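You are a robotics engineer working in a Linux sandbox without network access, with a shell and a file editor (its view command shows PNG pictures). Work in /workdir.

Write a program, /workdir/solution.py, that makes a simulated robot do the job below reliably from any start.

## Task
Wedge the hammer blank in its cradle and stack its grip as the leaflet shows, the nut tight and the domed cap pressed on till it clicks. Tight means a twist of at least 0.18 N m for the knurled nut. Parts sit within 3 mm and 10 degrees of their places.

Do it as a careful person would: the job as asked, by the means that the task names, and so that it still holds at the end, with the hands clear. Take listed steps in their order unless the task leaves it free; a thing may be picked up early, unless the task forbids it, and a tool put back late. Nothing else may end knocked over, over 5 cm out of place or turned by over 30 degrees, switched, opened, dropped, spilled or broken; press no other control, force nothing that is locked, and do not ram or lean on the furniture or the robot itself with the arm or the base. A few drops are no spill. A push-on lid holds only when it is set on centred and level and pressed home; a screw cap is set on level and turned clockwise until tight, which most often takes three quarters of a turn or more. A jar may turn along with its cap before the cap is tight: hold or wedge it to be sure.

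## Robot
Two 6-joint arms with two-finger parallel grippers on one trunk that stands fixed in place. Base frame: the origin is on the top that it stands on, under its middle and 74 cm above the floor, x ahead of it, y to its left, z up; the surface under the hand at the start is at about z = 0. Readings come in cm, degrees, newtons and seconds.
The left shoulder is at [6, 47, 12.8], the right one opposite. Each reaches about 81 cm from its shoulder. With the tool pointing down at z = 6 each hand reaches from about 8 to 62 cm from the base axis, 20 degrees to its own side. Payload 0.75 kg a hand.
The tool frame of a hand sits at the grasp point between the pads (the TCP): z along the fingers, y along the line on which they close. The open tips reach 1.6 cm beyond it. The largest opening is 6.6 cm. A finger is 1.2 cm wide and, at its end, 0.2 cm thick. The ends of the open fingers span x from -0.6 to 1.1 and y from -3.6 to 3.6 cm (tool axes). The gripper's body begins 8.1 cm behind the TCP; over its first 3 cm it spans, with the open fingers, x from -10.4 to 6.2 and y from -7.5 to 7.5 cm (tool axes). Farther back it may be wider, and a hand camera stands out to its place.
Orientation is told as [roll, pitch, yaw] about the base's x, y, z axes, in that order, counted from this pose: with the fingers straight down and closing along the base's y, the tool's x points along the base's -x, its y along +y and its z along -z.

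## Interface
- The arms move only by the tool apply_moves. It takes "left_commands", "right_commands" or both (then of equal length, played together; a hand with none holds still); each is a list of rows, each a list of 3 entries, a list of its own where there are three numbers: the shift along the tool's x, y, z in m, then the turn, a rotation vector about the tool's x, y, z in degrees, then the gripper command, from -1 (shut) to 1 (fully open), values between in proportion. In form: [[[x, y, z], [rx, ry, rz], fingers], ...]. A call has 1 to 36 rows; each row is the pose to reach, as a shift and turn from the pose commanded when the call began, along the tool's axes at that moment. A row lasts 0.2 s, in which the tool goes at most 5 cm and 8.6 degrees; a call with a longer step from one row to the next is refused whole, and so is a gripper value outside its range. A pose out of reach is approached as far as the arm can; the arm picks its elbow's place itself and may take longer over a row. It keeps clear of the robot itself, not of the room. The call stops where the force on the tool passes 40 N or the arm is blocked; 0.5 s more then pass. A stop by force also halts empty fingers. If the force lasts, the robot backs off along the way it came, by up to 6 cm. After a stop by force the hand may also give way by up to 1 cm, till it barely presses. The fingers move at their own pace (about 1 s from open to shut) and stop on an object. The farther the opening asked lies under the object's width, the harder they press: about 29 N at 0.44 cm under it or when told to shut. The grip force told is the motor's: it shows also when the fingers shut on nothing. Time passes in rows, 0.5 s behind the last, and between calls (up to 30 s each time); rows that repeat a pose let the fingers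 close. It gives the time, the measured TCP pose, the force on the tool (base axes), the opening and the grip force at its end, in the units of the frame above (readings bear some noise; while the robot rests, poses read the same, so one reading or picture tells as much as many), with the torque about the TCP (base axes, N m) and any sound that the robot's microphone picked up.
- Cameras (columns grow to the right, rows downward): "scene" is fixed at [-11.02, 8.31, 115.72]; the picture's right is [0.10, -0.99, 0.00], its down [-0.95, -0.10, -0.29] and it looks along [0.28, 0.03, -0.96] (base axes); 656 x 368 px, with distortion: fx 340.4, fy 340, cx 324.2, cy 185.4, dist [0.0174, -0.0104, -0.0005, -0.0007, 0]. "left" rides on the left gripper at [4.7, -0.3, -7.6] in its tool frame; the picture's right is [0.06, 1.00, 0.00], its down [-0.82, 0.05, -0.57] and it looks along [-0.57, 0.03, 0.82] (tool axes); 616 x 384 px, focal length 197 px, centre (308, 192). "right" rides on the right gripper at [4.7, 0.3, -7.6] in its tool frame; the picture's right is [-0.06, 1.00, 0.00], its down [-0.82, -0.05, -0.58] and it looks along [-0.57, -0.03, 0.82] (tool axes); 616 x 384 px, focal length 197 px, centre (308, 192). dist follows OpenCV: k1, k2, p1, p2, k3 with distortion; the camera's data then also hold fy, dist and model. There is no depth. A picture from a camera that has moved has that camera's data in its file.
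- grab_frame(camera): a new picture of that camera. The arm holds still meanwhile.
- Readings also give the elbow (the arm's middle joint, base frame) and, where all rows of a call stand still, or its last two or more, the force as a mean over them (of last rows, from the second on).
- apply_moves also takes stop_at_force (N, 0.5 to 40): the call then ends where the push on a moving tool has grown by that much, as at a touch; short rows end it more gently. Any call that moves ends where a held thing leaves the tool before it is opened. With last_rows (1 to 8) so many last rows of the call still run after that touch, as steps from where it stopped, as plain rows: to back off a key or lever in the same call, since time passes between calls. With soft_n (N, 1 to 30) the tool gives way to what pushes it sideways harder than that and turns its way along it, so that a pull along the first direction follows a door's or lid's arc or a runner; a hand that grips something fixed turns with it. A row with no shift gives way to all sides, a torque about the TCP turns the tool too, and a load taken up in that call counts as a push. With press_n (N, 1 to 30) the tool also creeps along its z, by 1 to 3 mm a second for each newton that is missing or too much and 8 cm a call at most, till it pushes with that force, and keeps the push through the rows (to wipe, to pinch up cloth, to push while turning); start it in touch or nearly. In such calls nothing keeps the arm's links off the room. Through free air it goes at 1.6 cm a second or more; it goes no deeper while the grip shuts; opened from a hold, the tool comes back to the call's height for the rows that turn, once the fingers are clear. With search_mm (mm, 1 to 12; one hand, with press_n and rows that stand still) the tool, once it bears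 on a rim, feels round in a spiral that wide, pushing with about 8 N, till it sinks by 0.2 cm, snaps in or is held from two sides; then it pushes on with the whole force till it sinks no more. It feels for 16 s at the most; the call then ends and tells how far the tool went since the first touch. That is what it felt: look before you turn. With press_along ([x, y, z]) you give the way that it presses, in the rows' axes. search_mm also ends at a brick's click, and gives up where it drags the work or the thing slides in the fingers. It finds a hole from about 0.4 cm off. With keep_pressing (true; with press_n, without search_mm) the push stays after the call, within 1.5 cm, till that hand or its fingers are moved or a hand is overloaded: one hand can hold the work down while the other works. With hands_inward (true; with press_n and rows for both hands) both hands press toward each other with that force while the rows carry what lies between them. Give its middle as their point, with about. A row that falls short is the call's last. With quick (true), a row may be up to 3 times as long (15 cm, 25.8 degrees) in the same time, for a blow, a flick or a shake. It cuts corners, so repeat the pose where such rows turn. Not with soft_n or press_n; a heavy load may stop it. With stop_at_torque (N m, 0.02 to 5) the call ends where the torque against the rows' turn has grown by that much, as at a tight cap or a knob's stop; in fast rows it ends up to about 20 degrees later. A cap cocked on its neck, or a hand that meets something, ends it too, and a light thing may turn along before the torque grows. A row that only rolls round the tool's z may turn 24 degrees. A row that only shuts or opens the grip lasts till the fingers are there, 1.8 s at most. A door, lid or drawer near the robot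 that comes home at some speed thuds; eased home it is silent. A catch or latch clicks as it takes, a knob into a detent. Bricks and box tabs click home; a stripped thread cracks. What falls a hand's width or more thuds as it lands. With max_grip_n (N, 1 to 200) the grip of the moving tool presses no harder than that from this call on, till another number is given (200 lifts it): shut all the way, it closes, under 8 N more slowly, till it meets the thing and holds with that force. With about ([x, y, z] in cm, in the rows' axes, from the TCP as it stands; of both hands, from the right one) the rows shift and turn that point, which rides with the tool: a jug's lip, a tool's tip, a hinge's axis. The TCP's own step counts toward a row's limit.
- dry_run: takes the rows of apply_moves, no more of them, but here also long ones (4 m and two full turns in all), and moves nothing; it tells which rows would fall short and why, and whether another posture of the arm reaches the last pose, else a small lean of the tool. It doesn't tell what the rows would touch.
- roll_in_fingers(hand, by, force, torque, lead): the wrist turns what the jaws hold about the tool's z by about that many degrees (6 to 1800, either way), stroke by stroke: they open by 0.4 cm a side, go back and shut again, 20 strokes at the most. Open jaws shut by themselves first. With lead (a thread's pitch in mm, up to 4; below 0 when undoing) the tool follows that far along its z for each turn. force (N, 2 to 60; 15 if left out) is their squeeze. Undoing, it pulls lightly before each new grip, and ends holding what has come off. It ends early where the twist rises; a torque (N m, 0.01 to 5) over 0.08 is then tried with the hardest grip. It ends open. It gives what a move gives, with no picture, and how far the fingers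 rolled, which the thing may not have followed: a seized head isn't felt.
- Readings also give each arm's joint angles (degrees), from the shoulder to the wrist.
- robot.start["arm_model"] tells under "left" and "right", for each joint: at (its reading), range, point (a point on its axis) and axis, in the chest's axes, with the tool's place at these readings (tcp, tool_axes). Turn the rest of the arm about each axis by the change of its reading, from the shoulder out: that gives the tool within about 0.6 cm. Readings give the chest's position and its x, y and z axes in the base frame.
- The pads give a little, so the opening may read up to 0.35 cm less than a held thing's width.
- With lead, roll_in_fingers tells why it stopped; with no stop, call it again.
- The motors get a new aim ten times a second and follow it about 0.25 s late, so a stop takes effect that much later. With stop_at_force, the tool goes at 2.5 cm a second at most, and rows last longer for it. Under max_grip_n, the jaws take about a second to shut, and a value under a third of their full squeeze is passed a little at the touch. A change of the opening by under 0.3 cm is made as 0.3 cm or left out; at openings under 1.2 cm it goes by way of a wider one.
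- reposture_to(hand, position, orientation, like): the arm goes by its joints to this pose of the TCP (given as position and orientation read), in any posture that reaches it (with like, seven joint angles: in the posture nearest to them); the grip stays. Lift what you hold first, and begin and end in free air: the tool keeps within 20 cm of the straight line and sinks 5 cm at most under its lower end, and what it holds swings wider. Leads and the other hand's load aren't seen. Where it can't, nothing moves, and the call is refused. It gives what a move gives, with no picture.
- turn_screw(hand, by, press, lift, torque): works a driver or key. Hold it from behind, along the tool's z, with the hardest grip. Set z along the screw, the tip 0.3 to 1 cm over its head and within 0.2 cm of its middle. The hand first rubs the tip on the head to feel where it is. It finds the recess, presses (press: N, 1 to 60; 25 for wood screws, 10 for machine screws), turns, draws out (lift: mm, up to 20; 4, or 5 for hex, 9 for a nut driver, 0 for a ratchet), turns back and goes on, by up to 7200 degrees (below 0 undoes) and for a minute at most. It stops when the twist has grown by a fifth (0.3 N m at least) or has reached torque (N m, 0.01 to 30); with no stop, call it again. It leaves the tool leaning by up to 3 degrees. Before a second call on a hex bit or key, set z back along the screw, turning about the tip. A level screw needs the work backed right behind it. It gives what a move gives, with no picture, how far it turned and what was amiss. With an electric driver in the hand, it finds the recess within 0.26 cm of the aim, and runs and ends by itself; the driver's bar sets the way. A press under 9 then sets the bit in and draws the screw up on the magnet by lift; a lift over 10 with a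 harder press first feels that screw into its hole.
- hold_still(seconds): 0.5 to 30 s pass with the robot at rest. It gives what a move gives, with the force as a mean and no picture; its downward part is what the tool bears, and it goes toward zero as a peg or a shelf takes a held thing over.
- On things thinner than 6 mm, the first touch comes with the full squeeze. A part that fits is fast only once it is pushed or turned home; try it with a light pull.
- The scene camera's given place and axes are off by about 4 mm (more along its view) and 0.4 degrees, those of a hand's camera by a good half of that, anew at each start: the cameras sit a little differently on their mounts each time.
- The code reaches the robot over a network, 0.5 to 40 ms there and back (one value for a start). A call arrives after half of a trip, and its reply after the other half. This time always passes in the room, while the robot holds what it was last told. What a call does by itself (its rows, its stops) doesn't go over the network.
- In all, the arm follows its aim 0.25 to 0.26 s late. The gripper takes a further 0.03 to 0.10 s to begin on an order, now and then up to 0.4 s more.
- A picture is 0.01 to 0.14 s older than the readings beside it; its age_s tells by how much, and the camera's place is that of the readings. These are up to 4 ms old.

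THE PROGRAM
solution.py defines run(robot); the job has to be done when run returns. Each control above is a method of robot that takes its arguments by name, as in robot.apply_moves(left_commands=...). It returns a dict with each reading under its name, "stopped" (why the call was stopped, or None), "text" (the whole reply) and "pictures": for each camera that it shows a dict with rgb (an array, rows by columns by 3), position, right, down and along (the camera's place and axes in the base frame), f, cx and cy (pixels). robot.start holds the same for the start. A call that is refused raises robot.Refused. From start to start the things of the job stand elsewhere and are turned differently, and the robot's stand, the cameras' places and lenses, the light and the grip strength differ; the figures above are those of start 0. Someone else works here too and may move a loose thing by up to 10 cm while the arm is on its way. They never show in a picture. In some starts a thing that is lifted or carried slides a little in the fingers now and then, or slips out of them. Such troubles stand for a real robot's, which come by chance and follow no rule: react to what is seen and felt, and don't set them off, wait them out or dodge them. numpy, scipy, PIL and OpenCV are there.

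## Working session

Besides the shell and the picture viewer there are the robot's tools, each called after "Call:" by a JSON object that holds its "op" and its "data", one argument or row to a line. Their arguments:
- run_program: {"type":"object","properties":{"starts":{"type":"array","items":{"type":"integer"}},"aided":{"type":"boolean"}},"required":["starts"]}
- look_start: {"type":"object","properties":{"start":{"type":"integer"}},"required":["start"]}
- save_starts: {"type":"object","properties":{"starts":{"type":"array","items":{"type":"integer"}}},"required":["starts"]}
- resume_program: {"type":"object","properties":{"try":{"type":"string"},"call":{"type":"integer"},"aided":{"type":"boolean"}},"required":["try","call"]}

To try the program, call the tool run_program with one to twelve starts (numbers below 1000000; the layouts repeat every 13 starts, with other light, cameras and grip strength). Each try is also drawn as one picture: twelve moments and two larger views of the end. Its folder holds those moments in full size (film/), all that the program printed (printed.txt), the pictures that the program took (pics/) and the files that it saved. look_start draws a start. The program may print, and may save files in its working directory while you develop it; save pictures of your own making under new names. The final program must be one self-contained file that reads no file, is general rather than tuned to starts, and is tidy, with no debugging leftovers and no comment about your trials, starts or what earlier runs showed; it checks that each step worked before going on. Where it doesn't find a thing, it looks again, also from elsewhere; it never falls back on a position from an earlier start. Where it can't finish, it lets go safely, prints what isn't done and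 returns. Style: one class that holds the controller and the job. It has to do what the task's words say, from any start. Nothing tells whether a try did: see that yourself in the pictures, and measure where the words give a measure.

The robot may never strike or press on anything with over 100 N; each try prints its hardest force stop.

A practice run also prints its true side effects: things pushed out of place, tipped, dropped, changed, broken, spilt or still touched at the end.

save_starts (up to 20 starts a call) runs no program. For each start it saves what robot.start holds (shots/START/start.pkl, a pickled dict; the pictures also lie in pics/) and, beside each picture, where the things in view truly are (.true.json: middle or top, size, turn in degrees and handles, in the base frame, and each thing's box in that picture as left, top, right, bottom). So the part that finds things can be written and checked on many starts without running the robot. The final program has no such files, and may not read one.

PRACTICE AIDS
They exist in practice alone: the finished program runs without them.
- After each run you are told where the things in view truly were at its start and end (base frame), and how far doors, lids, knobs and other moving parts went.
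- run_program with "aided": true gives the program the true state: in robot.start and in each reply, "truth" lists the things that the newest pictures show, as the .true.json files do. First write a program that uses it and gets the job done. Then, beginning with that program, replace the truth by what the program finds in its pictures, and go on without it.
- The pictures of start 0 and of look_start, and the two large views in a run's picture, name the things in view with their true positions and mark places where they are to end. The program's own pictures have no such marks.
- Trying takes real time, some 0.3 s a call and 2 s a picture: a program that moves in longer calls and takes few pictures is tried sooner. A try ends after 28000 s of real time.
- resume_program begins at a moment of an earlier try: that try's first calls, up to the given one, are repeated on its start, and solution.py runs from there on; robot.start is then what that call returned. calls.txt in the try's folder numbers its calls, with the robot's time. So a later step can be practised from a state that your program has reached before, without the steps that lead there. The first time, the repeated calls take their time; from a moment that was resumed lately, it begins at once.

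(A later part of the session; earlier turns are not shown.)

```bash
cd /workdir; cat dev/src/a_geometry.py dev/src/b_pictures.py dev/src/c_filter.py
```

```text
"""Wedge the hammer blank in its cradle, stack its grip, tighten the nut and press the cap on.

Lengths are in cm and angles in radians unless said otherwise; poses are 4 x 4 matrices.
Every picture refines one Kalman filter that holds the errors of both arms and the poses of the things.
"""
import re
from functools import cache
from itertools import product
from types import SimpleNamespace

import cv2
import numpy as np
from scipy.optimize import linear_sum_assignment
from scipy.sparse.csgraph import dijkstra
from scipy.spatial.transform import Rotation

DEG = np.pi / 180
HANDS = ("left", "right")
SIDE = {"left": 1, "right": -1}


# ---------------------------------------------------------------- poses

def pose(place=(0, 0, 0), turn=None, yaw=0.0):
    T = np.eye(4)
    T[:3, :3] = about_z(yaw) if turn is None else turn
    T[:3, 3] = place
    return T


def about_z(angle):
    c, s, o = np.cos(angle), np.sin(angle), np.zeros(np.shape(angle))
    return np.stack([c, -s, o, s, c, o, o, o, o + 1], -1).reshape(o.shape + (3, 3))


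def about_y(angle):
    c, s, o = np.cos(angle), np.sin(angle), np.zeros(np.shape(angle))
    return np.stack([c, o, s, o, o + 1, o, -s, o, c], -1).reshape(o.shape + (3, 3))


def inverse(T):
    return pose(-T[:3, :3].T @ T[:3, 3], T[:3, :3].T)


def apply(T, points):
    """Points carried by a pose, or by each of a stack of poses."""
    return np.asarray(points) @ np.swapaxes(T[..., :3, :3], -1, -2) + (T[:3, 3] if T.ndim == 2 else T[:, None, :3, 3])


def nudge(x):
    """The pose of a shift and a rotation vector."""
    return pose(x[:3], cv2.Rodrigues(np.array(x[3:], float))[0])


def offset(A, B):
    """The shift and rotation vector that lead from pose A to pose B, in the axes of A."""
    T = inverse(A) @ B
    return np.r_[T[:3, 3], Rotation.from_matrix(T[:3, :3]).as_rotvec()]


def carried_over(T):
    """The matrix that turns a small nudge of a frame into that of a pose which rides with it."""
    back = T[:3, :3].T
    return np.block([[back, back @ np.cross(T[:3, 3], np.eye(3))], [np.zeros((3, 3)), back]])


def shifted(T, shift):
    return pose(T[:3, 3] + shift, T[:3, :3])


def raised(T, height):
    return shifted(T, (0, 0, height))


def backed(T, distance):
    """A tool pose drawn back along its fingers."""
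    return T @ pose((0, 0, -distance))


def between(A, B, share):
    step = offset(A, B)
    return A @ nudge(step * share)


def heading(T):
    return np.arctan2(T[1, 0], T[0, 0])


def aim(place, yaw, tilt=0.0):
    """A tool pose: fingers down and tilted toward yaw, the camera behind them (degrees)."""
    return pose(place, about_z(yaw * DEG) @ about_y(np.pi - tilt * DEG))


# ---------------------------------------------------------------- arms

SHOULDER = {hand: np.array([6, 47 * SIDE[hand], 12.8]) for hand in HANDS}
UPPER_ARM, ELBOW_CRANK, FOREARM, WRIST_TO_TCP = 30.0, 5.95, 30.0, 20.0
LOWEST, HIGHEST = np.array([[-150, -70, 24, -160, 12, -168], [150, 66, 159, 160, 120, 168]]) * DEG
SAG = np.array([0, -0.63, -0.55, 0, 0, 0]) * DEG                    # how far a joint's aim leads it at rest,
PLAY = np.array([0.32, 0.37, 0.55, 0.19, 0.18, 0.41]) * DEG         # and how much farther before it moves


def joint_slack(joints):
    """How far each joint is from the nearer end of its range."""
    return np.minimum(joints - LOWEST, HIGHEST - joints)


def forward(hand, joints):
    """Tool pose and the corners of the arm (crank, elbow, wrist) for one posture or a stack of them."""
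    q = np.moveaxis(np.asarray(joints), -1, 0)
    R = about_z(q[0]) @ about_y(q[1])
    crank = SHOULDER[hand] + UPPER_ARM * R[..., 2]
    elbow = crank + ELBOW_CRANK * R[..., 0]
    R = R @ about_y(q[2])
    wrist = elbow + FOREARM * R[..., 2]
    R = R @ about_z(q[3]) @ about_y(q[4]) @ about_z(q[5])
    T = np.zeros(R.shape[:-2] + (4, 4))
    T[..., :3, :3], T[..., :3, 3], T[..., 3, 3] = R, wrist + WRIST_TO_TCP * R[..., 2], 1
    return T, (crank, elbow, wrist)


def backward(hand, T):
    """The elbow-up posture that reaches a tool pose; a pose out of reach gives a straight elbow."""
    x, y, z = T[:3, 3] - WRIST_TO_TCP * T[:3, 2] - SHOULDER[hand]
    upper, crank = np.hypot(UPPER_ARM, ELBOW_CRANK), np.arctan2(ELBOW_CRANK, UPPER_ARM)
    bend = np.arccos(np.clip((x * x + y * y + z * z - upper ** 2 - FOREARM ** 2) / (2 * upper * FOREARM), -1, 1))
    waist = np.arctan2(y, x)
    shoulder = np.arctan2(np.hypot(x, y), z) - np.arctan2(FOREARM * np.sin(bend), upper + FOREARM * np.cos(bend)) - crank
    M = (about_z(waist) @ about_y(shoulder + bend + crank)).T @ T[:3, :3]
    return np.array([waist, shoulder, bend + crank, np.arctan2(M[1, 2], M[0, 2]),
                     np.arccos(np.clip(M[2, 2], -1, 1)), np.arctan2(M[2, 1], -M[2, 0])])


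# ---------------------------------------------------------------- shapes

def box(x0, x1, y0, y1, z):
    return np.array([[x1, y0, z], [x1, y1, z], [x0, y1, z], [x0, y0, z]], float)


def rectangle(length, width, z):
    return box(-length / 2, length / 2, -width / 2, width / 2, z)


def bevelled(length, width, bevel, z):
    a, b = length / 2, width / 2
    half = np.array([[a, bevel - b], [a, b - bevel], [a - bevel, b], [bevel - a, b]])
    return np.c_[np.r_[half, -half], np.full(8, z)]


def oval(length, width, z, corners=32):
    t = np.arange(corners) * 2 * np.pi / corners
    return np.c_[length / 2 * np.cos(t), width / 2 * np.sin(t), np.full(corners, z)]


def solid(low, high, smooth=False, hide=""):
    """The convex body between two outlines.

    An edge is its two ends, the normals of its two faces, and whether it shows only as a silhouette;
    hide names the edges that never show: those of the low or the high outline, or the side ones.
    """
    low2, high2 = np.roll(low, -1, 0), np.roll(high, -1, 0)
    end = np.cross(low[1] - low[0], low[2] - low[1])
    normals = np.r_[np.cross(low2 + high2 - low - high, high + high2 - low - low2), [end, end]]
    on_face, corners = np.r_[low, low[:1], high[:1]], np.r_[low, high]
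    normals *= (np.sign(((on_face - corners.mean(0)) * normals).sum(1)) / np.linalg.norm(normals, axis=1))[:, None]
    sides, zero = normals[:-2], np.zeros((len(low), 1))
    edges = {"low": np.c_[low, low2, sides, zero + normals[-2], zero],
             "high": np.c_[high, high2, sides, zero + normals[-1], zero],
             "side": np.c_[low, high, sides, np.roll(sides, 1, 0), zero + smooth]}
    return SimpleNamespace(normals=normals, depths=(normals * on_face).sum(1), corners=corners,
                           frame=np.concatenate(list(edges.values())),
                           edges=[rows for name, rows in edges.items() if name not in hide])


def along_edges(edges, counts):
    """Evenly spread points on edges, and the direction of the edge at each."""
    index = np.repeat(np.arange(len(edges)), counts)
    share = (np.arange(len(index)) - np.repeat(np.cumsum(counts) - counts, counts) + 0.5) / counts[index]
    step = edges[index, 3:6] - edges[index, :3]
    return edges[index, :3] + step * share[:, None], step


def shape(*solids, lines=(), spacing=0.6):
    """A thing made of convex bodies, with lines on its level faces and a cloud of points for clearance checks."""
    edges = [rows for part in solids for rows in part.edges]
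    edges += [np.c_[line[:-1], line[1:], np.tile([0, 0, 1, 0, 0, 1, 0], (len(line) - 1, 1))] for line in lines]
    frame = np.concatenate([part.frame for part in solids])
    counts = np.floor(np.linalg.norm(frame[:, 3:6] - frame[:, :3], axis=1) / spacing).astype(int)
    corners = np.concatenate([part.corners for part in solids])
    cloud = np.r_[corners, along_edges(frame, counts)[0]]
    cloud = cloud[np.sort(np.unique(np.round(cloud / spacing * 1.3), axis=0, return_index=True)[1])]
    middle = (corners.min(0) + corners.max(0)) / 2
    return SimpleNamespace(solids=solids, edges=np.concatenate(edges), corners=corners, cloud=cloud, middle=middle,
                           size=np.ptp(corners, axis=0), radius=np.linalg.norm(corners - middle, axis=1).max())


def loop(outline):
    return np.r_[outline, outline[:1]]


def disc(kind, z=0.0, hide=""):
    length, width, height = RINGS[kind]
    return solid(oval(length, width, z), oval(length, width, z + height), True, hide)


def ring(kind):
    height = RINGS[kind][2]
    return shape(disc(kind), lines=[loop(oval(0.72, 0.72, height, 16) if kind == "nut" else rectangle(1.2, 0.7, height))])


def stack_height(stack):
    """The height on the blank of the top of a stack of rings."""
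    return SHOULDER_Z + sum(RINGS[kind][2] for kind in stack)


def head_section(x, side):
    return bevelled(side, side, 0.4, x)[:, ::-1] + (0, 0, 1.3)


def card(width):
    """A standing card, with its origin in the middle of its front foot and x toward its back."""
    return shape(solid(box(0, 19.3, -width / 2, width / 2, 0), box(9.5, 9.8, -width / 2, width / 2, 26.5)), spacing=1.2)


def cradle():
    """The bolted block, with its origin under the pocket and y toward the wedge's notch."""
    top = RIM_Z
    pocket = [(4.33, -1.38), (4.33, 1.38), (1.88, 1.38), (1.88, 2.95), (-1.88, 2.95), (-1.88, 1.38), (-4.33, 1.38), (-4.33, -1.38)]
    tab = np.array([[6.18, -1.22, 0.1], [8.43, -1.22, 0.1], [8.43, 1.22, 0.1], [6.18, 1.22, 0.1]])
    strap = solid(rectangle(16.86, 2.44, 0), rectangle(16.86, 2.44, 0.1), hide="low high side")
    return shape(solid(box(-6.18, 6.18, -2.97, 4.58, 0), box(-6.18, 6.18, -2.97, 4.58, top)), strap,
                 lines=[loop(np.c_[pocket, np.full(8, top)]), tab, tab * [-1, 1, 1]])


def blank(stack=()):
    """The blank as it stands on its head, with some rings on its tang."""
    rings = [disc(kind, stack_height(stack[:k]), "low" * (k > 0) + "high" * (kind in stack[k + 1:k + 2])) for k, kind in enumerate(stack)]
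    return shape(solid(head_section(-4, 2.6), head_section(4, 2.6), hide="low high"), *rings,
                 *(solid(head_section(4 * end, 2.6), head_section(4.25 * end, 2.2), hide="low") for end in (-1, 1)),
                 solid(rectangle(2.15, 1.38, 2.6), rectangle(1.68, 1.25, 4.05), hide="high"),
                 solid(rectangle(1.68, 1.25, 4.05), rectangle(2.0, 1.25, SHOULDER_Z), hide="low"),
                 solid(bevelled(1.1, 0.6, 0.1, SHOULDER_Z), bevelled(1.1, 0.6, 0.1, TANG_Z), True, hide="high"),
                 solid(bevelled(1.1, 0.6, 0.1, TANG_Z), bevelled(0.6, 0.6, 0.15, TANG_Z + 0.5), True, hide="low high"),
                 solid(oval(0.6, 0.6, TANG_Z + 0.5, 12), oval(0.6, 0.6, STUD_Z - 0.2, 12), True, hide="low high"),
                 solid(oval(0.6, 0.6, STUD_Z - 0.2, 12), oval(0.4, 0.4, STUD_Z, 12), True, hide="low"))


FLOOR_Z, RIM_Z, NOTCH_Y = 0.8, 2.77, 2.12            # in the cradle: the pocket's floor and rim, the middle of the wedge
SHOULDER_Z, TANG_Z, STUD_Z = 5.5, 15.8, 18.85        # on the blank: the grip's seat, the flat tang's end, the stud's tip
RINGS = {"guard": (4.0, 3.0, 0.8), "horn": (3.2, 2.6, 1.0), "fiber": (3.2, 2.6, 0.8), "leather": (3.45, 2.73, 1.1),
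         "bone": (3.6, 2.95, 1.2), "pommel": (4.0, 3.2, 1.0), "nut": (2.64, 2.64, 1.2)}
SHAPES = {
    "cradle": cradle(),
    "blank": blank(),
    "leaflet": card(42),
    "chart": card(20),
    "wedge": shape(solid(rectangle(3.6, 1.4, 0.3), rectangle(3.6, 1.6, 4.6), hide="low"),
                   solid(rectangle(3.36, 1.14, 0), rectangle(3.6, 1.4, 0.3), hide="high side")),
    **{kind: ring(kind) for kind in RINGS},
    "cap": shape(solid(oval(1.6, 1.6, 0, 20), oval(1.6, 1.6, 1.0, 20), True, hide="high"),
                 solid(oval(1.6, 1.6, 1.0, 20), oval(0.68, 0.68, 1.6, 20), True, hide="low")),
}
GRIP = ("guard", "horn", "fiber", "leather", "leather", "bone", "leather", "leather", "fiber", "horn", "pommel")
SMALL_PARTS = ("wedge", *GRIP, "nut", "cap")
KINDS = tuple(dict.fromkeys(SMALL_PARTS))
ROUND = ("nut", "cap")
CARDS = ("leaflet", "chart")

# The robot's own fixed parts: the camera post between the arms and the foot of each arm.
STAND = [solid(oval(10.6, 10.6, 0, 12), oval(10.6, 10.6, 6.3, 12)), solid(oval(6.8, 6.8, 6.3, 12), oval(6.8, 6.8, 10.8, 12)),
         solid(oval(4.8, 4.8, 10, 8) - (0.5, 0, 0), oval(4.8, 4.8, 30, 8) - (6.9, 0, 0)),
         *(solid(oval(20.4, 20.4, 0, 12) + (*place[:2], 0), oval(20.4, 20.4, 2.5, 12) + (*place[:2], 0)) for place in SHOULDER.values())]

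OPEN = 6.6


def fingers(opening):
    """The two fingers in the tool frame."""
    def section(side, x0, x1, y0, y1, z):
        return box(x0, x1, *sorted(side * (opening / 2 + np.array([y0, y1]))), z)
    parts = []
    for side in (-1, 1):
        parts += [solid(section(side, -0.6, 0.6, 0, 0.25, 1.6), section(side, -2.2, 2.3, 0.2, 2.4, -5.6)),
                  solid(section(side, 1.0, 2.5, 0.35, 2.2, -4.2), section(side, -2.2, 3.1, 0.35, 2.5, -5.1)),
                  solid(section(side, -2.2, 3.1, 0.35, 2.5, -5.1), section(side, -2.2, 3.1, 0.35, 2.5, -8.1))]
    return parts


def block(x0, x1, half, z0, z1):
    return solid(box(x0, x1, -half, half, z0), box(x0, x1, -half, half, z1))


# The gripper behind its fingers: the rail, the housing, the camera and the motor.
BODY = shape(block(-2.5, 3.1, 7.5, -8.1, -11), block(-10.4, 0, 2.3, -8.5, -12.5), block(0, 6.2, 1.5, -7.4, -10.5),
             block(-3.5, 3.5, 3.5, -10.5, -17), spacing=1.3)
FINGER = shape(*fingers(0)[3:], spacing=0.7)


def depth_in(parts, points):
    """How far points lie outside the nearest of some convex bodies; below zero inside."""
    return np.min([(points @ part.normals.T - part.depths).max(-1) for part in parts], axis=0)


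def from_post(points):
    """How far points lie from the camera post."""
    x, y, z = np.moveaxis(points, -1, 0)
    return np.min([np.maximum(np.hypot(x, y) - 5.1, z - 6.3), np.maximum(np.hypot(x, y) - 3.1, z - 10.5),
                   np.hypot(x + 0.5 + np.clip(z - 10, 0, 40) * 0.32, y) - 2.2], axis=0)


def from_own_arm(hand, postures, points):
    """How far points that ride with the tool lie from what the robot keeps them off by its readings: post, base and upper arm."""
    T, (crank, _, _) = forward(hand, postures)
    points = apply(T, points)
    around, upper = points - SHOULDER[hand], (crank - SHOULDER[hand])[:, None] / UPPER_ARM
    radius, z = np.hypot(around[..., 0], around[..., 1]), points[..., 2]
    along = np.clip((around * upper).sum(2, keepdims=True), 0, UPPER_ARM)
    return np.min([from_post(points), np.maximum(radius - 11.6, abs(z - 6) - 3), np.maximum(radius - 6.5, z - 16),
                   np.linalg.norm(around - along * upper, axis=2) - 4.8], axis=0)


def hidden(parts, eye, points, grow=-0.03):
    """Whether convex bodies stand between an eye and each of the points."""
    out = np.zeros(len(points), bool)
    for part in parts:
        near = points @ part.normals.T - part.depths - grow
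        far = eye @ part.normals.T - part.depths - grow
        cross = near / np.where(near == far, 1e-9, near - far)
        enters = np.where((near > 0) & (far <= 0), cross, 0).max(1)
        leaves = np.where((near <= 0) & (far > 0), cross, 1).min(1)
< truncated lines 331-502 >
        along = x * np.cos(yaw) + y * np.sin(yaw)
        out = np.maximum(abs(along) - length / 2, abs(y * np.cos(yaw) - x * np.sin(yaw)) - width / 2)
        merit = sum(cv2.filter2D(image, -1, (kernel / kernel.sum()).astype(np.float32), borderType=cv2.BORDER_CONSTANT)
                    for image, kernel in ((inside, out < 0), (outside, (out > 0.2) & (out < rim) & (along < back)))) / 2
        merit[allowed < 0.5] = -1
        cell = np.unravel_index(merit.argmax(), merit.shape)
        if merit[cell] > best[0]:
            best = (float(merit[cell]), pose((*(MAP_CORNER + (np.array(cell) * shrink + (shrink - 1) / 2) * CELL), 0), yaw=yaw))
    return best


# ---------------------------------------------------------------- the job

# Expected errors of an arm's readings: joint zeros, the place of its base, the mount of its camera.
ARM_DOUBT = np.r_[np.array([0.5, 0.5, 0.6, 2.5, 2.5, 2.5]) * DEG, 0.5, 0.5, 0.3, np.full(3, 0.3 * DEG),
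                  np.full(3, 0.15), np.full(3, 0.25 * DEG)]
ARM_DRIFT = np.r_[np.array([0.02, 0.02, 0.03, 0.05, 0.05, 0.05]) * DEG, np.full(3, 0.015), np.zeros(9)]


def doubt(x, y, z, roll, pitch, yaw):
    """Standard deviations of a pose, from cm and degrees."""
    return np.array([x, y, z, roll * DEG, pitch * DEG, yaw * DEG])


def lying(shift, yaw):
    """The doubt of a thing that rests on the bench."""
    return doubt(shift, shift, 0.005, 0.05, 0.05, yaw)


SLIDE = doubt(0.5, 0.05, 0.5, 1, 8, 1)                  # how a thing may slide between the pads, in the tool frame
KNOCK = doubt(0.3, 0.3, 0.1, 1, 1, 3)                   # how a thing that is not held may be nudged
HOME = {hand: aim((27, 37 * SIDE[hand], 29), -15 * SIDE[hand]) for hand in HANDS}

# Two rounds of viewpoints over the bench for the left hand (x, y, z, yaw, tilt); the right hand mirrors them.
ROUNDS = (((17, 14, 27, -90, 0), (22, 14, 29, 0, 0), (14, 12, 26, -135, 0), (8, 20, 26, -90, -10), (18, 27, 28, -80, -15)),
          ((29, 20, 27, -135, 0), (28, 10, 26, -170, 0), (4, 20, 26, -150, -10), (27, 32, 28, -170, 10), (24, 26, 27, 45, 0)))
PATIENCE = 7                                            # setbacks in one step before the job is given up


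class Thing:
    """A thing on the bench, in a hand or placed in the job; slot is where its pose stands in the filter."""

    def __init__(self, kind, T, slot=None):
        self.kind, self.model, self.pose, self.slot = kind, SHAPES[kind], T, slot
        self.holder, self.placed, self.rested = None, False, False


class Setback(Exception):
    """A step did not work out."""


def eased(rows):
    """Shares of a way, row by row, that start and end gently and gain at most 1 / rows in a row."""
    count = int(np.ceil(rows + min(rows, 2))) or 1
    steps = np.minimum(np.minimum(np.arange(count), np.arange(count)[::-1]) + 1, 3)
    return np.cumsum(steps) / steps.sum()


def shortest_way(nodes, passable):
    """Indices of the shortest chain from node 0 to node 1; only the links of promising chains are tested."""
    lengths = np.linalg.norm(nodes[:, None] - nodes, axis=2) + 8
    for _ in range(10 * len(nodes)):
        before = dijkstra(lengths, indices=0, return_predecessors=True)[1]
        if before[1] < 0:
            break
        way = [1]
        while way[0] != 0:
            way.insert(0, before[way[0]])
        blocked = next((link for link in zip(way, way[1:]) if not passable(*link)), None)
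        if blocked is None:
            return way
        lengths[blocked] = np.inf
    return None


class HammerJob:
    def __init__(self, robot):
        self.robot = robot
        self.reply = robot.start
        self.random = np.random.default_rng(0)
        self.errors = {hand: np.zeros(18) for hand in HANDS}
        self.covariance = np.diag(np.tile(ARM_DOUBT ** 2, 2))
        self.mount = {hand: inverse(self.read_pose(hand)) @ self.told_camera(robot.start["pictures"][hand]) for hand in HANDS}
        self.last_look = {hand: self.joints(hand) for hand in HANDS}
        self.calibrated = set()
        self.things = []
        self.jaws = {hand: OPEN for hand in HANDS}
        self.command, self.lead, self.came = {}, {}, {hand: [] for hand in HANDS}
        for hand in HANDS:
            self.guess_command(hand)
        self.todo, self.stack = ["blank", *SMALL_PARTS], ()
        self.tried, self.close_views, self.clicked = [], [], False

    # ------------------------------------------------------------ where the hands truly are

    def read_pose(self, hand):
        turn = Rotation.from_euler("xyz", self.reply[hand + "_orientation"], degrees=True).as_matrix()
        return pose(self.reply[hand + "_position"], turn @ about_y(np.pi))

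    @staticmethod
    def told_camera(picture):
        axes = np.c_[picture["right"], picture["down"], picture["along"]]
        return pose(picture["position"], Rotation.from_matrix(axes).as_matrix())

    def joints(self, hand):
        return backward(hand, self.read_pose(hand))

    def opening(self, hand):
        return self.reply[hand + "_grip_width"]

    @staticmethod
    def base_error(hand, errors):
        return pose(SHOULDER[hand]) @ nudge(errors[6:12]) @ pose(-SHOULDER[hand])

    def tool(self, hand, joints=None, errors=None):
        """The true tool pose at these joint readings."""
        joints = self.joints(hand) if joints is None else joints
        errors = self.errors[hand] if errors is None else errors
        return self.base_error(hand, errors) @ forward(hand, joints + errors[:6])[0]

    def posture(self, hand, T):
        """The joint readings at which the tool truly has this pose."""
        return backward(hand, inverse(self.base_error(hand, self.errors[hand])) @ T) - self.errors[hand][:6]

    def camera_on_tool(self, hand, errors=None):
        return self.mount[hand] @ nudge((self.errors[hand] if errors is None else errors)[12:])

    def camera(self, view, errors=None):
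        return self.tool(view.hand, view.joints, errors) @ self.camera_on_tool(view.hand, errors)

    # ------------------------------------------------------------ where the things are

    def add_thing(self, kind, T, spread):
        thing = Thing(kind, T, len(self.covariance))
        self.covariance = np.pad(self.covariance, (0, 6))
        self.things.append(thing)
        self.put(thing, T, spread)
        return thing

    def forget(self, thing):
        self.things.remove(thing)
        for axis in (0, 1):
            self.covariance = np.delete(self.covariance, np.arange(6) + thing.slot, axis)
        for other in self.things:
            other.slot -= 6 * (other.slot > thing.slot)

    def put(self, thing, T, spread, holder=None):
        """Start afresh with a thing's pose: in the base frame, or in the tool frame of the hand that holds it."""
        thing.pose, thing.holder = T, holder
        own = slice(thing.slot, thing.slot + 6)
        self.covariance[own], self.covariance[:, own] = 0, 0
        self.loosen(thing, spread)

    def loosen(self, thing, spread):
        own = np.arange(thing.slot, thing.slot + 6)
        self.covariance[own, own] += spread ** 2

    def where(self, thing):
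        return thing.pose if thing.holder is None else self.tool(thing.holder) @ thing.pose

    def the(self, kind):
        return next((thing for thing in self.things if thing.kind == kind), None)

    def seen_pose(self, view, thing, errors=None):
        """A thing's pose in the frame of a view's camera."""
        if thing.holder == view.hand:
            return inverse(self.camera_on_tool(view.hand, errors)) @ thing.pose
        return inverse(self.camera(view, errors)) @ self.where(thing)

    def look(self, hand):
        picture = self.robot.grab_frame(camera=hand)["pictures"][hand]
        joints = backward(hand, self.told_camera(picture) @ inverse(self.mount[hand]))
        own = np.arange(18) + 18 * HANDS.index(hand)
        self.covariance[own, own] += ARM_DRIFT ** 2 * min(1, abs(joints - self.last_look[hand]).max() / (30 * DEG))
        self.last_look[hand] = joints
        image = cv2.GaussianBlur(np.ascontiguousarray(picture["rgb"], np.float32), (0, 0), 0.6)
        return SimpleNamespace(hand=hand, joints=joints, image=image, grain=grain(image), black=float(np.percentile(image[::4, ::4], 1)),
                               lens=np.array([picture["f"], picture["cx"] - 0.5, picture["cy"] - 0.5]), fingers=fingers(self.opening(hand)))

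    def visible_edges(self, view, thing, seen):
        """Edge points of a thing that neither the fingers nor other things hide."""
        points, directions = outline_points(thing.model, seen, view.lens)
        inside = apply(seen, points)
        where = project(view.lens, inside)
        on_tool = self.camera_on_tool(view.hand)
        free = (where > 4).all(1) & (where < np.array(view.image.shape[1::-1]) - 5).all(1)
        free &= ~hidden(view.fingers, on_tool[:3, 3], apply(on_tool, inside), 0.1)
        to_camera = inverse(self.camera(view))
        for other in self.things:
            other_seen = to_camera @ self.where(other)
            centre, rays = apply(other_seen, other.model.middle), inside / np.linalg.norm(inside, axis=1)[:, None]
            near = free & (np.linalg.norm(np.cross(rays, centre), axis=1) < other.model.radius)
            if other is not thing and near.any():
                to_other = inverse(other_seen)
                free[near] = ~hidden(other.model.solids, to_other[:3, 3], apply(to_other, inside[near]))
        return points[free], directions[free]

    def rough_fit(self, view, points, directions, seen, spread):
        """Of many nudges drawn from the spread, the one that lays the most edge points on edges."""
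        where, normal, slopes = edge_lines(seen, view.lens, points, directions)
        reach = int(np.clip(3 * np.sqrt(((slopes @ spread) * slopes).sum(1).max()), 3, 30))
        steps, strength = edge_profiles(view, where, normal, reach)
        merit = np.tanh(strength / 2.5)
        root, best, index = np.linalg.cholesky(spread), np.zeros(6), np.arange(len(points))
        for scale in (1.3, 0.6, 0.3, 0.15):
            draws = best + np.r_[np.zeros((1, 6)), scale * self.random.standard_normal((500, 6))]
            column = np.clip(np.round((draws @ root.T @ slopes.T - steps[0]) * 2).astype(int), 0, len(steps) - 1)
            best = draws[(merit[index, column].mean(1) - 0.004 * (draws ** 2).sum(1)).argmax()]
        return root @ best

    def fit(self, view, thing, expected, spread):
        """Lay a thing's edges on the picture's, starting from a pose and its covariance."""
        seen, weight = expected, np.linalg.inv(spread)
        for stage, reach in enumerate((0, 4, 3, 2, 2)):
            if stage in (0, 1, 3):
                points, directions = self.visible_edges(view, thing, seen)
                if len(points) < 12:
                    return None
            if stage == 0:
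                seen = seen @ nudge(self.rough_fit(view, points, directions, seen, spread))
                continue
            where, normal, slopes = edge_lines(seen, view.lens, points, directions)
            gap, strength = nearest_edges(view, where, normal, reach)
            trust = np.clip(strength - 0.4, 0, 1)
            trust *= min(1, 40 / (trust.sum() + 1e-9)) / 0.45 ** 2
            moved, step = offset(expected, seen), np.zeros(6)
            for _ in range(4):
                w = trust / (1 + ((gap - slopes @ step) / (0.25 * reach)) ** 2)
                sharpness = weight + slopes.T @ (slopes * w[:, None])
                step = np.linalg.solve(sharpness, slopes.T @ (w * gap) - weight @ moved)
            seen = seen @ nudge(step)
        moved = offset(expected, seen)
        match = np.clip(strength - 0.4, 0, 1) * np.exp(-0.5 * ((gap - slopes @ step) / 0.7) ** 2)
        return SimpleNamespace(seen=seen, moved=moved, spread=np.linalg.inv(sharpness), match=match.mean(),
                               count=len(points), surprise=moved @ weight @ moved)

    def expectation(self, view, thing):
        """A thing's pose in the camera, its slope with respect to the filter's state, and its covariance."""
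        expected, errors = self.seen_pose(view, thing), self.errors[view.hand]
        slope = np.zeros((6, len(self.covariance)))
        slope[:, thing.slot:thing.slot + 6] = np.eye(6)
        for k, step in enumerate(np.eye(18) * 1e-4):
            slope[:, 18 * HANDS.index(view.hand) + k] = offset(expected, self.seen_pose(view, thing, errors + step)) / 1e-4
        ray = thing.model.middle - inverse(expected)[:3, 3]
        spread = slope @ self.covariance @ slope.T + np.diag(doubt(0.01, 0.01, 0.01, 0.1, 0.1, 0.1) ** 2)
        spread[:3, :3] += 0.001 ** 2 * (ray @ ray) * np.eye(3) + (0.03 / thing.model.size.max()) ** 2 * np.outer(ray, ray)
        return expected, slope, spread

    def observe(self, view, thing, least=0.5):
        """Correct the filter by a thing's edges; False where the picture does not show it as expected."""
        if apply(self.seen_pose(view, thing), thing.model.middle)[2] < 3:
            return False
        expected, slope, spread = self.expectation(view, thing)
        found = self.fit(view, thing, expected, spread)
        self.note_fit(view, thing, found)
        if found is None or found.match < least or found.surprise > 30:
            return False
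        gain = self.covariance @ slope.T @ np.linalg.inv(spread)
        self.correct(gain @ found.moved)
        self.covariance -= gain @ (spread - found.spread) @ gain.T
        self.covariance = (self.covariance + self.covariance.T) / 2
        return True

    def follow(self, view, thing):
        """Observe a thing that may have slid in the fingers or been nudged."""
        expected, _, spread = self.expectation(view, thing)
        near = self.fit(view, thing, expected, spread)
        if near is None or near.match < 0.75:
            root = carried_over(shifted(thing.pose, (0, 0, -1))) * SLIDE if thing.holder else np.diag(KNOCK)
            fits = [self.fit(view, thing, expected, spread + root @ root.T) for _ in range(4)]
            far = max(filter(None, fits), key=lambda fit: fit.match, default=None)
            if far is not None and far.match > max(0.55, 0 if near is None else near.match + 0.1):
                self.note("SLID", thing.kind, near and near.match, far.match, far.moved[:3], far.moved[3:] / DEG)
                thing.pose = thing.pose @ nudge(far.moved)
                self.covariance[thing.slot:thing.slot + 6, thing.slot:thing.slot + 6] += root @ root.T / 16
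        return self.observe(view, thing, 0.5 if thing.kind != "blank" else 0.33 if thing.placed else 0.4)

    def correct(self, change):
        for k, hand in enumerate(HANDS):
            self.errors[hand] = self.errors[hand] + change[18 * k:18 * k + 18]
        for other in self.things:
            other.pose = other.pose @ nudge(change[other.slot:other.slot + 6])

    def note_fit(self, view, thing, found):
        pass
```

```bash
cd /workdir; sed -n 328,391p dev/src/a_geometry.py; cat dev/src/b_pictures.py
```

```text
        cross = near / np.where(near == far, 1e-9, near - far)
        enters = np.where((near > 0) & (far <= 0), cross, 0).max(1)
        leaves = np.where((near <= 0) & (far > 0), cross, 1).min(1)
        out |= (enters < leaves) & ~((near > 0) & (far > 0)).any(1)
    return out


# ---------------------------------------------------------------- grasps

DROP_Z = STUD_Z - 7.8                   # as low as the gripper's body lets it bring a ring; it slides the rest
THREAD, PITCH = 0.6, 0.1                # how far the nut runs on its thread, and how far in a turn
STROKE = 155                            # how far the wrist rolls to either side, in degrees
DRAG = 7                                # how far a part is drawn out of a tight corner
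PEEK = np.array([1.8, 0, 0])            # how far beyond the stud a thing waits, so that the camera sees both


def release(kind):
    """How much wider than a thing the fingers open to let it go; there is little room beside the wedge."""
    return 0.4 if kind == "wedge" else 0.7


def same_poses(kind, T):
    """The poses that cannot be told from this one."""
    return [T @ pose(yaw=yaw * DEG) for yaw in range(0, 360, 15 if kind in ROUND else 180)]


@cache
def grasps(kind, loose=False):
    """Ways to hold a thing, as tool poses in its frame; loose ones will do only to set it down elsewhere."""
    size, ways = SHAPES[kind].size, []

    def add(x, z, yaw, tilt, width, strain, rise):
        ways.append(SimpleNamespace(pose=backed(aim((x, 0, z), yaw, tilt), 1.1), width=width,
                                    opening=width + 1.6, release=width + release(kind), strain=strain, rise=rise))

    if kind == "blank":
        for tilt in (-15, 0, 15, 30):
            add(0, 13.8, 0, tilt, 0.58, abs(tilt) / 40, 6.5)
    elif kind == "wedge":
        for tilt in (-55, -50, -45, -40, -30, -15, 0, 15, 30, 40, 45, 50, 55, 60):
            add(0, 3.7, 90, tilt, 3.6, abs(tilt) / 150, 4)
            for x in (0, 1.2, 1.5):
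                add(-x * np.sign(tilt), 3.7, 0, tilt, 1.56, 0.6 + abs(tilt) / 150 + x / 10, 4)
    else:
        tilts = (-45, -35, -25, -12, 0, 12, 25, 35, 45, 55) if loose else {"nut": (0,), "cap": (0, 10, 20)}.get(kind, (-20, -10, 0, 10, 20, 30))
        for tilt, yaw in product(tilts, range(-75, 91, 15) if loose and kind not in ROUND else (0,)):
            z = 0.15 + 0.5 * np.cos(tilt * DEG) + 0.6 * abs(np.sin(tilt * DEG))
            width = np.hypot(size[0] * np.sin(yaw * DEG), size[1] * np.cos(yaw * DEG))
            add(0, z, yaw, tilt, width, abs(tilt - (0 if kind in ROUND else 12)) / 50 + min(abs(yaw), 120 - abs(yaw)) / 100, 3.5)
    return ways


@cache
def hooks(kind):
    """Ways to set a corner of the shut fingertips on the middle of a thing, as tool poses in its frame."""
    ways = []
    for yaw, tilt, roll in product(range(0, 360, 15), (15, 30, 45), range(0, 360, 45)):
        T = aim((0, 0, 0), yaw, tilt) @ pose(yaw=roll * DEG)
        tip = apply(T, rectangle(1.2, 0.4, 1.6))
        lowest = tip[tip[:, 2] < tip[:, 2].min() + 0.01].mean(0)
        ways.append(SimpleNamespace(pose=shifted(T, (0, 0, SHAPES[kind].size[2]) - lowest), opening=0, strain=abs(tilt - 25) / 50, rise=3.5))
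    return ways


# ---------------------------------------------------------------- pictures

CELL, MAP_CORNER, MAP_SHAPE = 0.15, np.array([-12.0, -60.0]), (400, 800)     # the bench seen from above: rows x, columns y
MAP_X, MAP_Y = np.indices(MAP_SHAPE, np.float32) * CELL + MAP_CORNER.astype(np.float32)[:, None, None]
ON_BENCH = (MAP_X > -6.5) & (MAP_X < 47) & (abs(MAP_Y) < np.where(MAP_X > 14, 55, np.where(MAP_X > -2, 44, 40)))

# The tones of each part against those of the bare bench, and the tones that glare gives to any part.
TONES = {"wedge": (0.73, 0.38, 0.25), "guard": (1.0, 0.9, 0.2), "horn": (0.25, 0, -0.55), "fiber": (1.38, 0.04, -0.25),
         "leather": (0.96, 0.43, -0.07), "bone": (0.38, 0.1, 0.8), "pommel": (0.3, 0, 0.55), "nut": (1.0, 0.9, 0.2), "cap": (0.23, 0, 0)}
GLARE = np.array([0.12, -0.05, 0.25])
LEAST_MERIT = 4.0                       # of edges and tones together, for a spot to count as a part


def project(lens, points):
    return points[..., :2] / np.maximum(points[..., 2:], 0.3) * lens[0] + lens[1:]


def pixels(image, where):
    """The image's values at an array of (column, row) places."""
    where = where.astype(np.float32)
    return cv2.remap(image, where[..., 0], where[..., 1], cv2.INTER_LINEAR, borderMode=cv2.BORDER_REPLICATE)


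def outline_points(model, seen, lens, step=3.0):
    """Points on the edges of a model that a camera sees, every few pixels, and the edges' directions."""
    eye, edges = inverse(seen)[:3, 3], model.edges
    first, second = (((eye - edges[:, :3]) * edges[:, k:k + 3]).sum(1) for k in (6, 9))
    shows = np.where(edges[:, 12] > 0, first * second < 0, (first > 0) | (second > 0))
    length = np.linalg.norm(project(lens, apply(seen, edges[:, :3])) - project(lens, apply(seen, edges[:, 3:6])), axis=1)
    points, directions = along_edges(edges, np.where(shows, np.clip(np.round(length / step), 1, 60), 0).astype(int))
    free = ~hidden(model.solids, eye, points) & (apply(seen, points)[:, 2] > 2)
    return points[free], directions[free]


def edge_lines(seen, lens, points, directions):
    """Where edge points lie in the picture, their normals, and how a nudge of the model moves them along these."""
    inside = apply(seen, points)
    where = project(lens, inside)
    tangent = project(lens, inside + 1e-3 * directions @ seen[:3, :3].T) - where
    normal = tangent[:, ::-1] * [1, -1] / (np.linalg.norm(tangent, axis=1, keepdims=True) + 1e-12)
    slope = np.c_[normal, -(normal * inside[:, :2]).sum(1) / inside[:, 2]] * lens[0] / inside[:, 2:] @ seen[:3, :3]
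    return where, normal, np.c_[slope, np.cross(points, slope)]


def edge_profiles(view, where, normal, reach):
    """Edge strength along each normal at half-pixel steps; 1 stands for a plain edge."""
    steps = np.arange(-reach - 1, reach + 1.01, 0.5)
    line = where[:, None] + normal[:, None] * steps[:, None]
    tangent = (normal[:, ::-1] * [1, -1])[:, None]
    colour = sum(pixels(view.image, line + k * tangent) for k in (-1.2, 0, 1.2)) / 3
    light = np.linalg.norm(colour[:, 1:-1], axis=2).mean(1, keepdims=True)
    plain = 0.5 + 1.5 * view.grain + 0.02 * np.maximum(light - 1.4 * view.black, 0)
    return steps[1:-1], np.linalg.norm(colour[:, 2:] - colour[:, :-2], axis=2) / plain


def nearest_edges(view, where, normal, reach):
    """The distance to the likeliest edge along each normal, and its strength."""
    steps, strength = edge_profiles(view, where, normal, reach)
    peak = (strength[:, 1:-1] >= strength[:, :-2]) & (strength[:, 1:-1] > strength[:, 2:])
    merit = np.sqrt(strength[:, 1:-1]) * peak * np.exp(-0.5 * (steps[1:-1] / (0.8 * reach)) ** 2)
    k, i = merit.argmax(1) + 1, np.arange(len(where))
    a, b, c = strength[i, k - 1], strength[i, k], strength[i, k + 1]
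    found = merit.max(1) > 0
    return found * (steps[k] + 0.25 * (a - c) / np.minimum(a - 2 * b + c, -1e-6)), found * b


def grain(image):
    """The usual step in colour from one pixel to the next."""
    return np.median(np.linalg.norm(np.diff(cv2.blur(image, (1, 3)), axis=1), axis=2))


def tones(view, where):
    """Red against cyan, green against blue and lightness, on log scales: shadows change only the last."""
    r, g, b = np.moveaxis(np.log(np.maximum(pixels(view.image, where) - 0.8 * view.black + 5, 4)), 2, 0)
    return np.dstack([r - (g + b) / 2, g - b, (r + g + b) / 3])


def tone_merit(kind, tone):
    """How well a tone suits a kind of part, under any amount of glare: 0 at best."""
    glare = np.linspace(0, 1, 11)
    miss = (tone - TONES[kind] - np.outer(glare, GLARE - TONES[kind])) / (0.12, 0.08, 0.22)
    return -1.3 * np.log1p(((miss ** 2).sum(1) + glare * (1 if kind in ("guard", "nut", "bone", "pommel") else 8 * glare)).min())


def spottiness(marks, size):
    """How much a map bulges in its flattest direction, at some size; edges and lines give nothing."""
    scale = size / CELL
    smooth = cv2.GaussianBlur(marks.astype(np.float32), (0, 0), scale)
    xx, yy, xy = (cv2.Sobel(smooth, -1, a, b) / 4 * scale ** 2 for a, b in ((2, 0), (0, 2), (1, 1)))
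    return -(xx + yy) / 2 - np.hypot((xx - yy) / 2, xy) - 0.5 * scale * np.hypot(*np.gradient(smooth))


def level(T):
    """The nearest pose that stands upright on the bench."""
    return pose((*T[:2, 3], 0), yaw=heading(T))


def best_of(guesses):
    """Of some guesses that begin with their merit, the one with the highest."""
    return max(guesses, key=lambda guess: guess[0])


def best_rectangle(inside, outside, length, width, allowed, yaws, back=np.inf):
    """How well and at which pose a rectangle best covers one map, with a rim on another that runs so far back."""
    shrink, rim = 2, 1.2
    inside, outside, allowed = (cv2.resize(m.astype(np.float32), None, fx=1 / shrink, fy=1 / shrink,
                                           interpolation=cv2.INTER_AREA) for m in (inside, outside, allowed))
    half = int(np.hypot(length / 2 + rim, width / 2 + rim) / CELL / shrink) + 1
    x, y = np.mgrid[-half:half + 1, -half:half + 1] * CELL * shrink
    best = (-np.inf, None)
    for yaw in yaws:
        along = x * np.cos(yaw) + y * np.sin(yaw)
        out = np.maximum(abs(along) - length / 2, abs(y * np.cos(yaw) - x * np.sin(yaw)) - width / 2)
        merit = sum(cv2.filter2D(image, -1, (kernel / kernel.sum()).astype(np.float32), borderType=cv2.BORDER_CONSTANT)
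                    for image, kernel in ((inside, out < 0), (outside, (out > 0.2) & (out < rim) & (along < back)))) / 2
        merit[allowed < 0.5] = -1
        cell = np.unravel_index(merit.argmax(), merit.shape)
        if merit[cell] > best[0]:
            best = (float(merit[cell]), pose((*(MAP_CORNER + (np.array(cell) * shrink + (shrink - 1) / 2) * CELL), 0), yaw=yaw))
    return best
```

```bash
cd /workdir; cat dev/src/d_finding.py
```

```text
    # ------------------------------------------------------------ finding things

    def bench_map(self, view):
        """The view laid out on the bench: where it is tinted, darkened, lit or wood-red against the bare bench near by."""
        camera = self.camera(view)
        inside = apply(inverse(camera).astype(np.float32), np.dstack([MAP_X, MAP_Y, np.full_like(MAP_X, 0.5)]))
        where, reach = project(view.lens.astype(np.float32), inside), np.linalg.norm(inside, axis=2)
        sight = ((inside[..., 2] > 2) & (reach < 2.2 * camera[2, 3]) & ON_BENCH) * (30 / reach) ** 2
        bench = SimpleNamespace(view=view, where=np.clip(where, -1, 2000).round().astype(np.int16), sight=sight.astype(np.float16))
        tone = tones(view, where)
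        shown = self.map_weight(bench) > 0
        usual = np.percentile(tone[shown & (MAP_X < 32)][:, 0], 35)
        bare = (shown & (abs(tone[..., 0] - usual) < 0.12)).astype(np.float32)
        small = cv2.resize(np.dstack([tone * bare[..., None], bare]), None, fx=0.25, fy=0.25, interpolation=cv2.INTER_AREA)
        small = cv2.GaussianBlur(small, (0, 0), 3.5) + 1e-3 * small.mean((0, 1)) / small[..., 3].mean()
        tint, _, light = np.moveaxis(tone - cv2.resize(small[..., :3] / small[..., 3:], MAP_SHAPE[::-1]), 2, 0)
        marks = [(tint - 0.08) / 0.12, (-light - 0.1) / 0.3, (light - 0.1) / 0.2, (tint - 0.15) / 0.15]
        bench.marks = (255 * np.clip(marks, 0, 1)).astype(np.uint8)
        return bench

    def map_weight(self, bench):
        """How well a view shows each cell of the bench: not at all where the robot or a known thing is in the way."""
        view = bench.view
        to_camera = inverse(self.camera(view))
        bodies = [(inverse(self.camera_on_tool(view.hand)), view.fingers), (to_camera, STAND)]
        bodies += [(to_camera @ self.where(thing), thing.model.solids) for thing in self.things]
        clear = np.zeros(view.image.shape[:2], np.uint8)
        clear[2:-2, 2:-2] = 1
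        for seen, parts in bodies:
            for part in parts:
                points = apply(seen, np.r_[part.corners, along_edges(part.frame, np.full(len(part.frame), 6))[0]])
                if (points[:, 2] > 1).any():
                    cv2.fillConvexPoly(clear, cv2.convexHull(project(view.lens, points[points[:, 2] > 1]).astype(np.int32)), 0)
        return (pixels(cv2.erode(clear, np.ones((7, 7))), bench.where) > 0) * bench.sight.astype(np.float32)

    def merged(self, maps):
        """How surely each cell of the bench is tinted, darkened or lit by something not known yet, and each map's weight."""
        weights = np.array([self.map_weight(bench) for bench in maps])
        marks = sum(bench.marks[:3] * weight for bench, weight in zip(maps, weights)) / 255
        return *marks / (weights.sum(0) + 0.02), weights

    def guess(self, view, kind, T, spread):
        """How well a kind of thing fits the picture near a pose, and the pose at which it does; the filter stays as it is."""
        camera = self.camera(view)
        found = self.fit(view, Thing(kind, T), inverse(camera) @ T, np.diag(spread ** 2))
        return (0, T) if found is None else (found.match, camera @ found.seen)

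    def find_cradle(self, view):
        """Find the cradle in a view of an arm that is not calibrated yet."""
        cradle, known, self.things = self.the("cradle"), self.things, []
        bench, camera = self.bench_map(view), self.camera(view)
        shown = self.map_weight(bench) > 0
        wood, bare = bench.marks[3] / 255 * shown, (bench.marks[0] < 85) * shown
        merit, T = best_rectangle(wood, bare, 13.5, 8.2, (MAP_X < 32) & (abs(MAP_Y) < 25), np.arange(0, 180, 6) * DEG)
        T[:2, 3] += (camera[:2, 3] - T[:2, 3]) * 0.9 / camera[2, 3]
        spread = np.diag(doubt(0.5, 0.5, 0.8, 3, 3, 3) ** 2)
        fits = [self.fit(view, Thing("cradle", T), inverse(camera) @ T @ pose(yaw=yaw) @ pose((0, -0.8, 0)), spread)
                for yaw in (0, np.pi) * 4]
        self.things = known
        found = max((fit for fit in fits if fit), key=lambda fit: fit.match, default=None)
        if merit < 0.6 or found is None or found.match < 0.5:
            return False
        cradle = cradle or self.add_thing("cradle", level(camera @ found.seen), lying(4, 8))
        for _ in range(3):
            expected, slope, spread = self.expectation(view, cradle)
            self.correct(self.covariance @ slope.T @ np.linalg.solve(spread + found.spread, offset(expected, found.seen)))
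        self.covariance -= self.covariance @ slope.T @ np.linalg.solve(spread + 4 * found.spread, slope @ self.covariance)
        return True

    def find_card(self, kind, maps):
        """Find a card by its front foot."""
        tinted, _, _, weights = self.merged(maps)
        merit, T = best_rectangle(tinted, (1 - tinted) * (weights.sum(0) > 0), 6, SHAPES[kind].size[1], MAP_X > 20,
                                  np.arange(-45, 46, 1.5) * DEG, back=0)
        self.note("large", kind, merit, [])
        if merit > 0.6:
            self.add_thing(kind, T @ pose((-3, 0, 0)), lying(0.5, 2))

    def find_blank(self, maps):
        """Find the standing blank: in the cradle, or on the bench by its head."""
        def merit(T, views):
            return np.median([self.guess(view, "blank", T, doubt(0.4, 0.4, 0.2, 0.6, 0.6, 3))[0] for view in views])

        views = [bench.view for bench in maps]
        found = [(merit(self.seat("blank"), views), self.seat("blank"), views)]
        tinted, dark, _, weights = self.merged(maps)
        covered, allowed = tinted * (0.5 + 0.5 * dark), ON_BENCH
        while len(found) < 5 and found[-1][0] < 0.6:
            _, start = best_rectangle(covered, (1 - covered) * (weights.sum(0) > 0), 8.5, 2.8, allowed, np.arange(0, 180, 5) * DEG)
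            around = np.hypot(MAP_X - start[0, 3], MAP_Y - start[1, 3]) < 4
            views, allowed = self.best_views(maps, weights, around, 5), allowed & ~around
            poses = [level(self.guess(view, "blank", start @ pose(yaw=yaw * DEG), doubt(0.8, 0.8, 0.2, 0.6, 0.6, 4))[1])
                     for yaw, view in product((0, -8, 8), views[:3])]
            found.append(best_of((merit(T, views), T, views) for T in poses))
        match, T, views = best_of(found)
        self.note("large", "blank", match, [f[0] for f in found])
        if match > 0.5:
            self.take_on("blank", T, views, T[2, 3] > 0)

    def take_on(self, kind, T, views, placed):
        """Add a thing that was found in some views."""
        thing = self.add_thing(kind, T, doubt(0.07, 0.07, 0.2, 0.5, 0.5, 2) if placed else lying(0.3, 2 if kind == "blank" else 10))
        thing.placed = placed
        for view in views:
            self.observe(view, thing, 0.55)

    @staticmethod
    def best_views(maps, weights, cells, count):
        sight = np.percentile(weights[:, cells], 25, axis=1) + 0.3 * weights[:, cells].mean(1)
        return [maps[k].view for k in np.argsort(-sight)[:count] if sight[k] >= 0.25 * sight.max()]

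    def appraise(self, view, kind, T, spread):
        """How well the edges and tones of a kind of small part suit the picture near a pose, and the pose at which they do."""
        match, T = self.guess(view, kind, T, spread)
        length, width, height = SHAPES[kind].size
        seen = inverse(self.camera(view)) @ T
        outline = project(view.lens, apply(seen, SHAPES[kind].corners))
        outline = outline[cv2.convexHull(outline.astype(np.float32), returnPoints=False)[:, 0]]
        face, rim, around = (tones(view, where[None])[0] for where in (
            project(view.lens, apply(seen, oval(0.65 * length, 0.65 * width, 0.9 * height, 16))),
            1.35 * outline - 0.35 * outline.mean(0), project(view.lens, apply(seen, oval(length + 3, width + 3, 0, 24)))))
        face, around = np.median(face, 0), np.median(around, 0)
        spill = np.clip((rim[:, 0] - around[0] - 0.08) / 0.12, 0, 1).mean()
        return 10 * match + tone_merit(kind, face - around) - 3 * spill, T

    def rate(self, views, place):
        """For each kind of small part, how well it suits what the views show at a place on the bench, and its pose there."""
        merits, poses = [], []
        for kind in KINDS:
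            turns = np.arange(0, 180, 30) * DEG
            if kind in ROUND:
                starts, spread = [pose(place + about_z(2 * turn) @ (0.5, 0, 0)) for turn in turns], 0.2
            else:
                starts, spread = [pose(place, yaw=turn) for turn in turns], 0.35
            poses.append(level(best_of(self.appraise(views[0], kind, T, doubt(spread, spread, 0.08, 0.5, 0.5, 10)) for T in starts)[1]))
            merits.append(np.mean([best_of(self.appraise(view, kind, poses[-1], doubt(wide, wide, 0.08, 0.5, 0.5, 6))
                                           for wide in (0.07, 0.2))[0] for view in views]))
        return np.array(merits), poses

    def rate_seat(self, kind, maps):
        """How well the next part suits what the views show where it belongs, as when it slipped from the fingers there."""
        seat, merits = raised(self.seat(kind), THREAD / 2 * (kind == "nut")), []
        for bench in maps:
            if apply(inverse(self.camera(bench.view)), seat[:3, 3])[2] > 8:
                merits.append((self.appraise(bench.view, kind, seat, doubt(0.1, 0.1, 0.2, 0.5, 0.5, 4))[0], bench.view))
        best = sorted(merits, key=lambda pair: -pair[0])[:4]
        self.note("seat", kind, np.array([merit for merit, _ in merits]))
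        return np.where(np.array(KINDS) == kind, np.mean([merit for merit, _ in best]), 0), [seat] * len(KINDS), [view for _, view in best]

    def find_small(self, wanted, maps):
        """Find small parts: round spots that stand out from the bench are shared out among the wanted kinds."""
        tinted, dark, lit, weights = self.merged(maps)
        covers = (tinted, np.maximum(tinted, dark), np.maximum(tinted, lit))
        spots = np.max([spottiness(cover, size) for cover in covers for size in (0.8, 1.4)], axis=0) * (MAP_X < 42)
        ratings = [] if "blank" in self.todo else [self.rate_seat(wanted[0], maps)]
        while spots.max() > 0.06 and len(ratings) < len(wanted) + 8:
            cell = np.unravel_index(spots.argmax(), MAP_SHAPE)
            place = np.array([MAP_X[cell], MAP_Y[cell], 0])
            around = np.hypot(MAP_X - place[0], MAP_Y - place[1]) < 2.9
            views = self.best_views(maps, weights, around, 3)
            ratings.append((*self.rate(views, place), views))
            self.note("spot", place, spots[cell], len(views), ratings[-1][0])
            spots[around] = 0
        table = np.array([[merits[KINDS.index(kind)] for merits, _, _ in ratings] + [LEAST_MERIT] * len(wanted) for kind in wanted])
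        for row, column in zip(*linear_sum_assignment(table, maximize=True)):
            if column < len(ratings):
                _, poses, views = ratings[column]
                T = poses[KINDS.index(wanted[row])]
                self.take_on(wanted[row], T, views, T[2, 3] > 0)

    def survey(self):
        """Look the bench over and find the parts that are still to be fitted; look from elsewhere too if one is missing."""
        views = list(self.close_views)
        for hand in sorted(HANDS, key=lambda hand: SIDE[hand] * self.tool(hand)[1, 3]):
            self.withdraw(hand)
            self.travel(hand, HOME[hand])
            self.set_jaws(hand, OPEN)
            views.append(self.look(hand))
        for viewpoints in ROUNDS:
            for hand in HANDS[::-1]:
                for x, y, z, yaw, tilt in viewpoints:
                    self.travel(hand, aim((x, y * SIDE[hand], z), yaw * SIDE[hand], tilt))
                    views.append(self.look(hand))
                    if hand in self.calibrated:
                        self.observe(views[-1], self.the("cradle"), 0.4)
                    elif self.find_cradle(views[-1]):
                        self.calibrated.add(hand)
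                self.travel(hand, HOME[hand])
            if len(self.calibrated) == 2 and self.find_parts([self.bench_map(view) for view in views]):
                return
        if len(self.calibrated) < 2:
            raise Setback("the cradle was not found")

    def find_parts(self, maps):
        """Start afresh with all the parts that are not fitted yet; True if each was found."""
        for thing in [thing for thing in self.things if thing.kind in self.todo]:
            self.forget(thing)
        for kind in CARDS:
            if self.the(kind) is None:
                self.find_card(kind, maps)
        if "blank" in self.todo:
            self.find_blank(maps)
        self.find_small([kind for kind in self.todo if kind != "blank"], maps)
        self.note_found()
        return sum(thing.kind in self.todo for thing in self.things) == len(self.todo)
```

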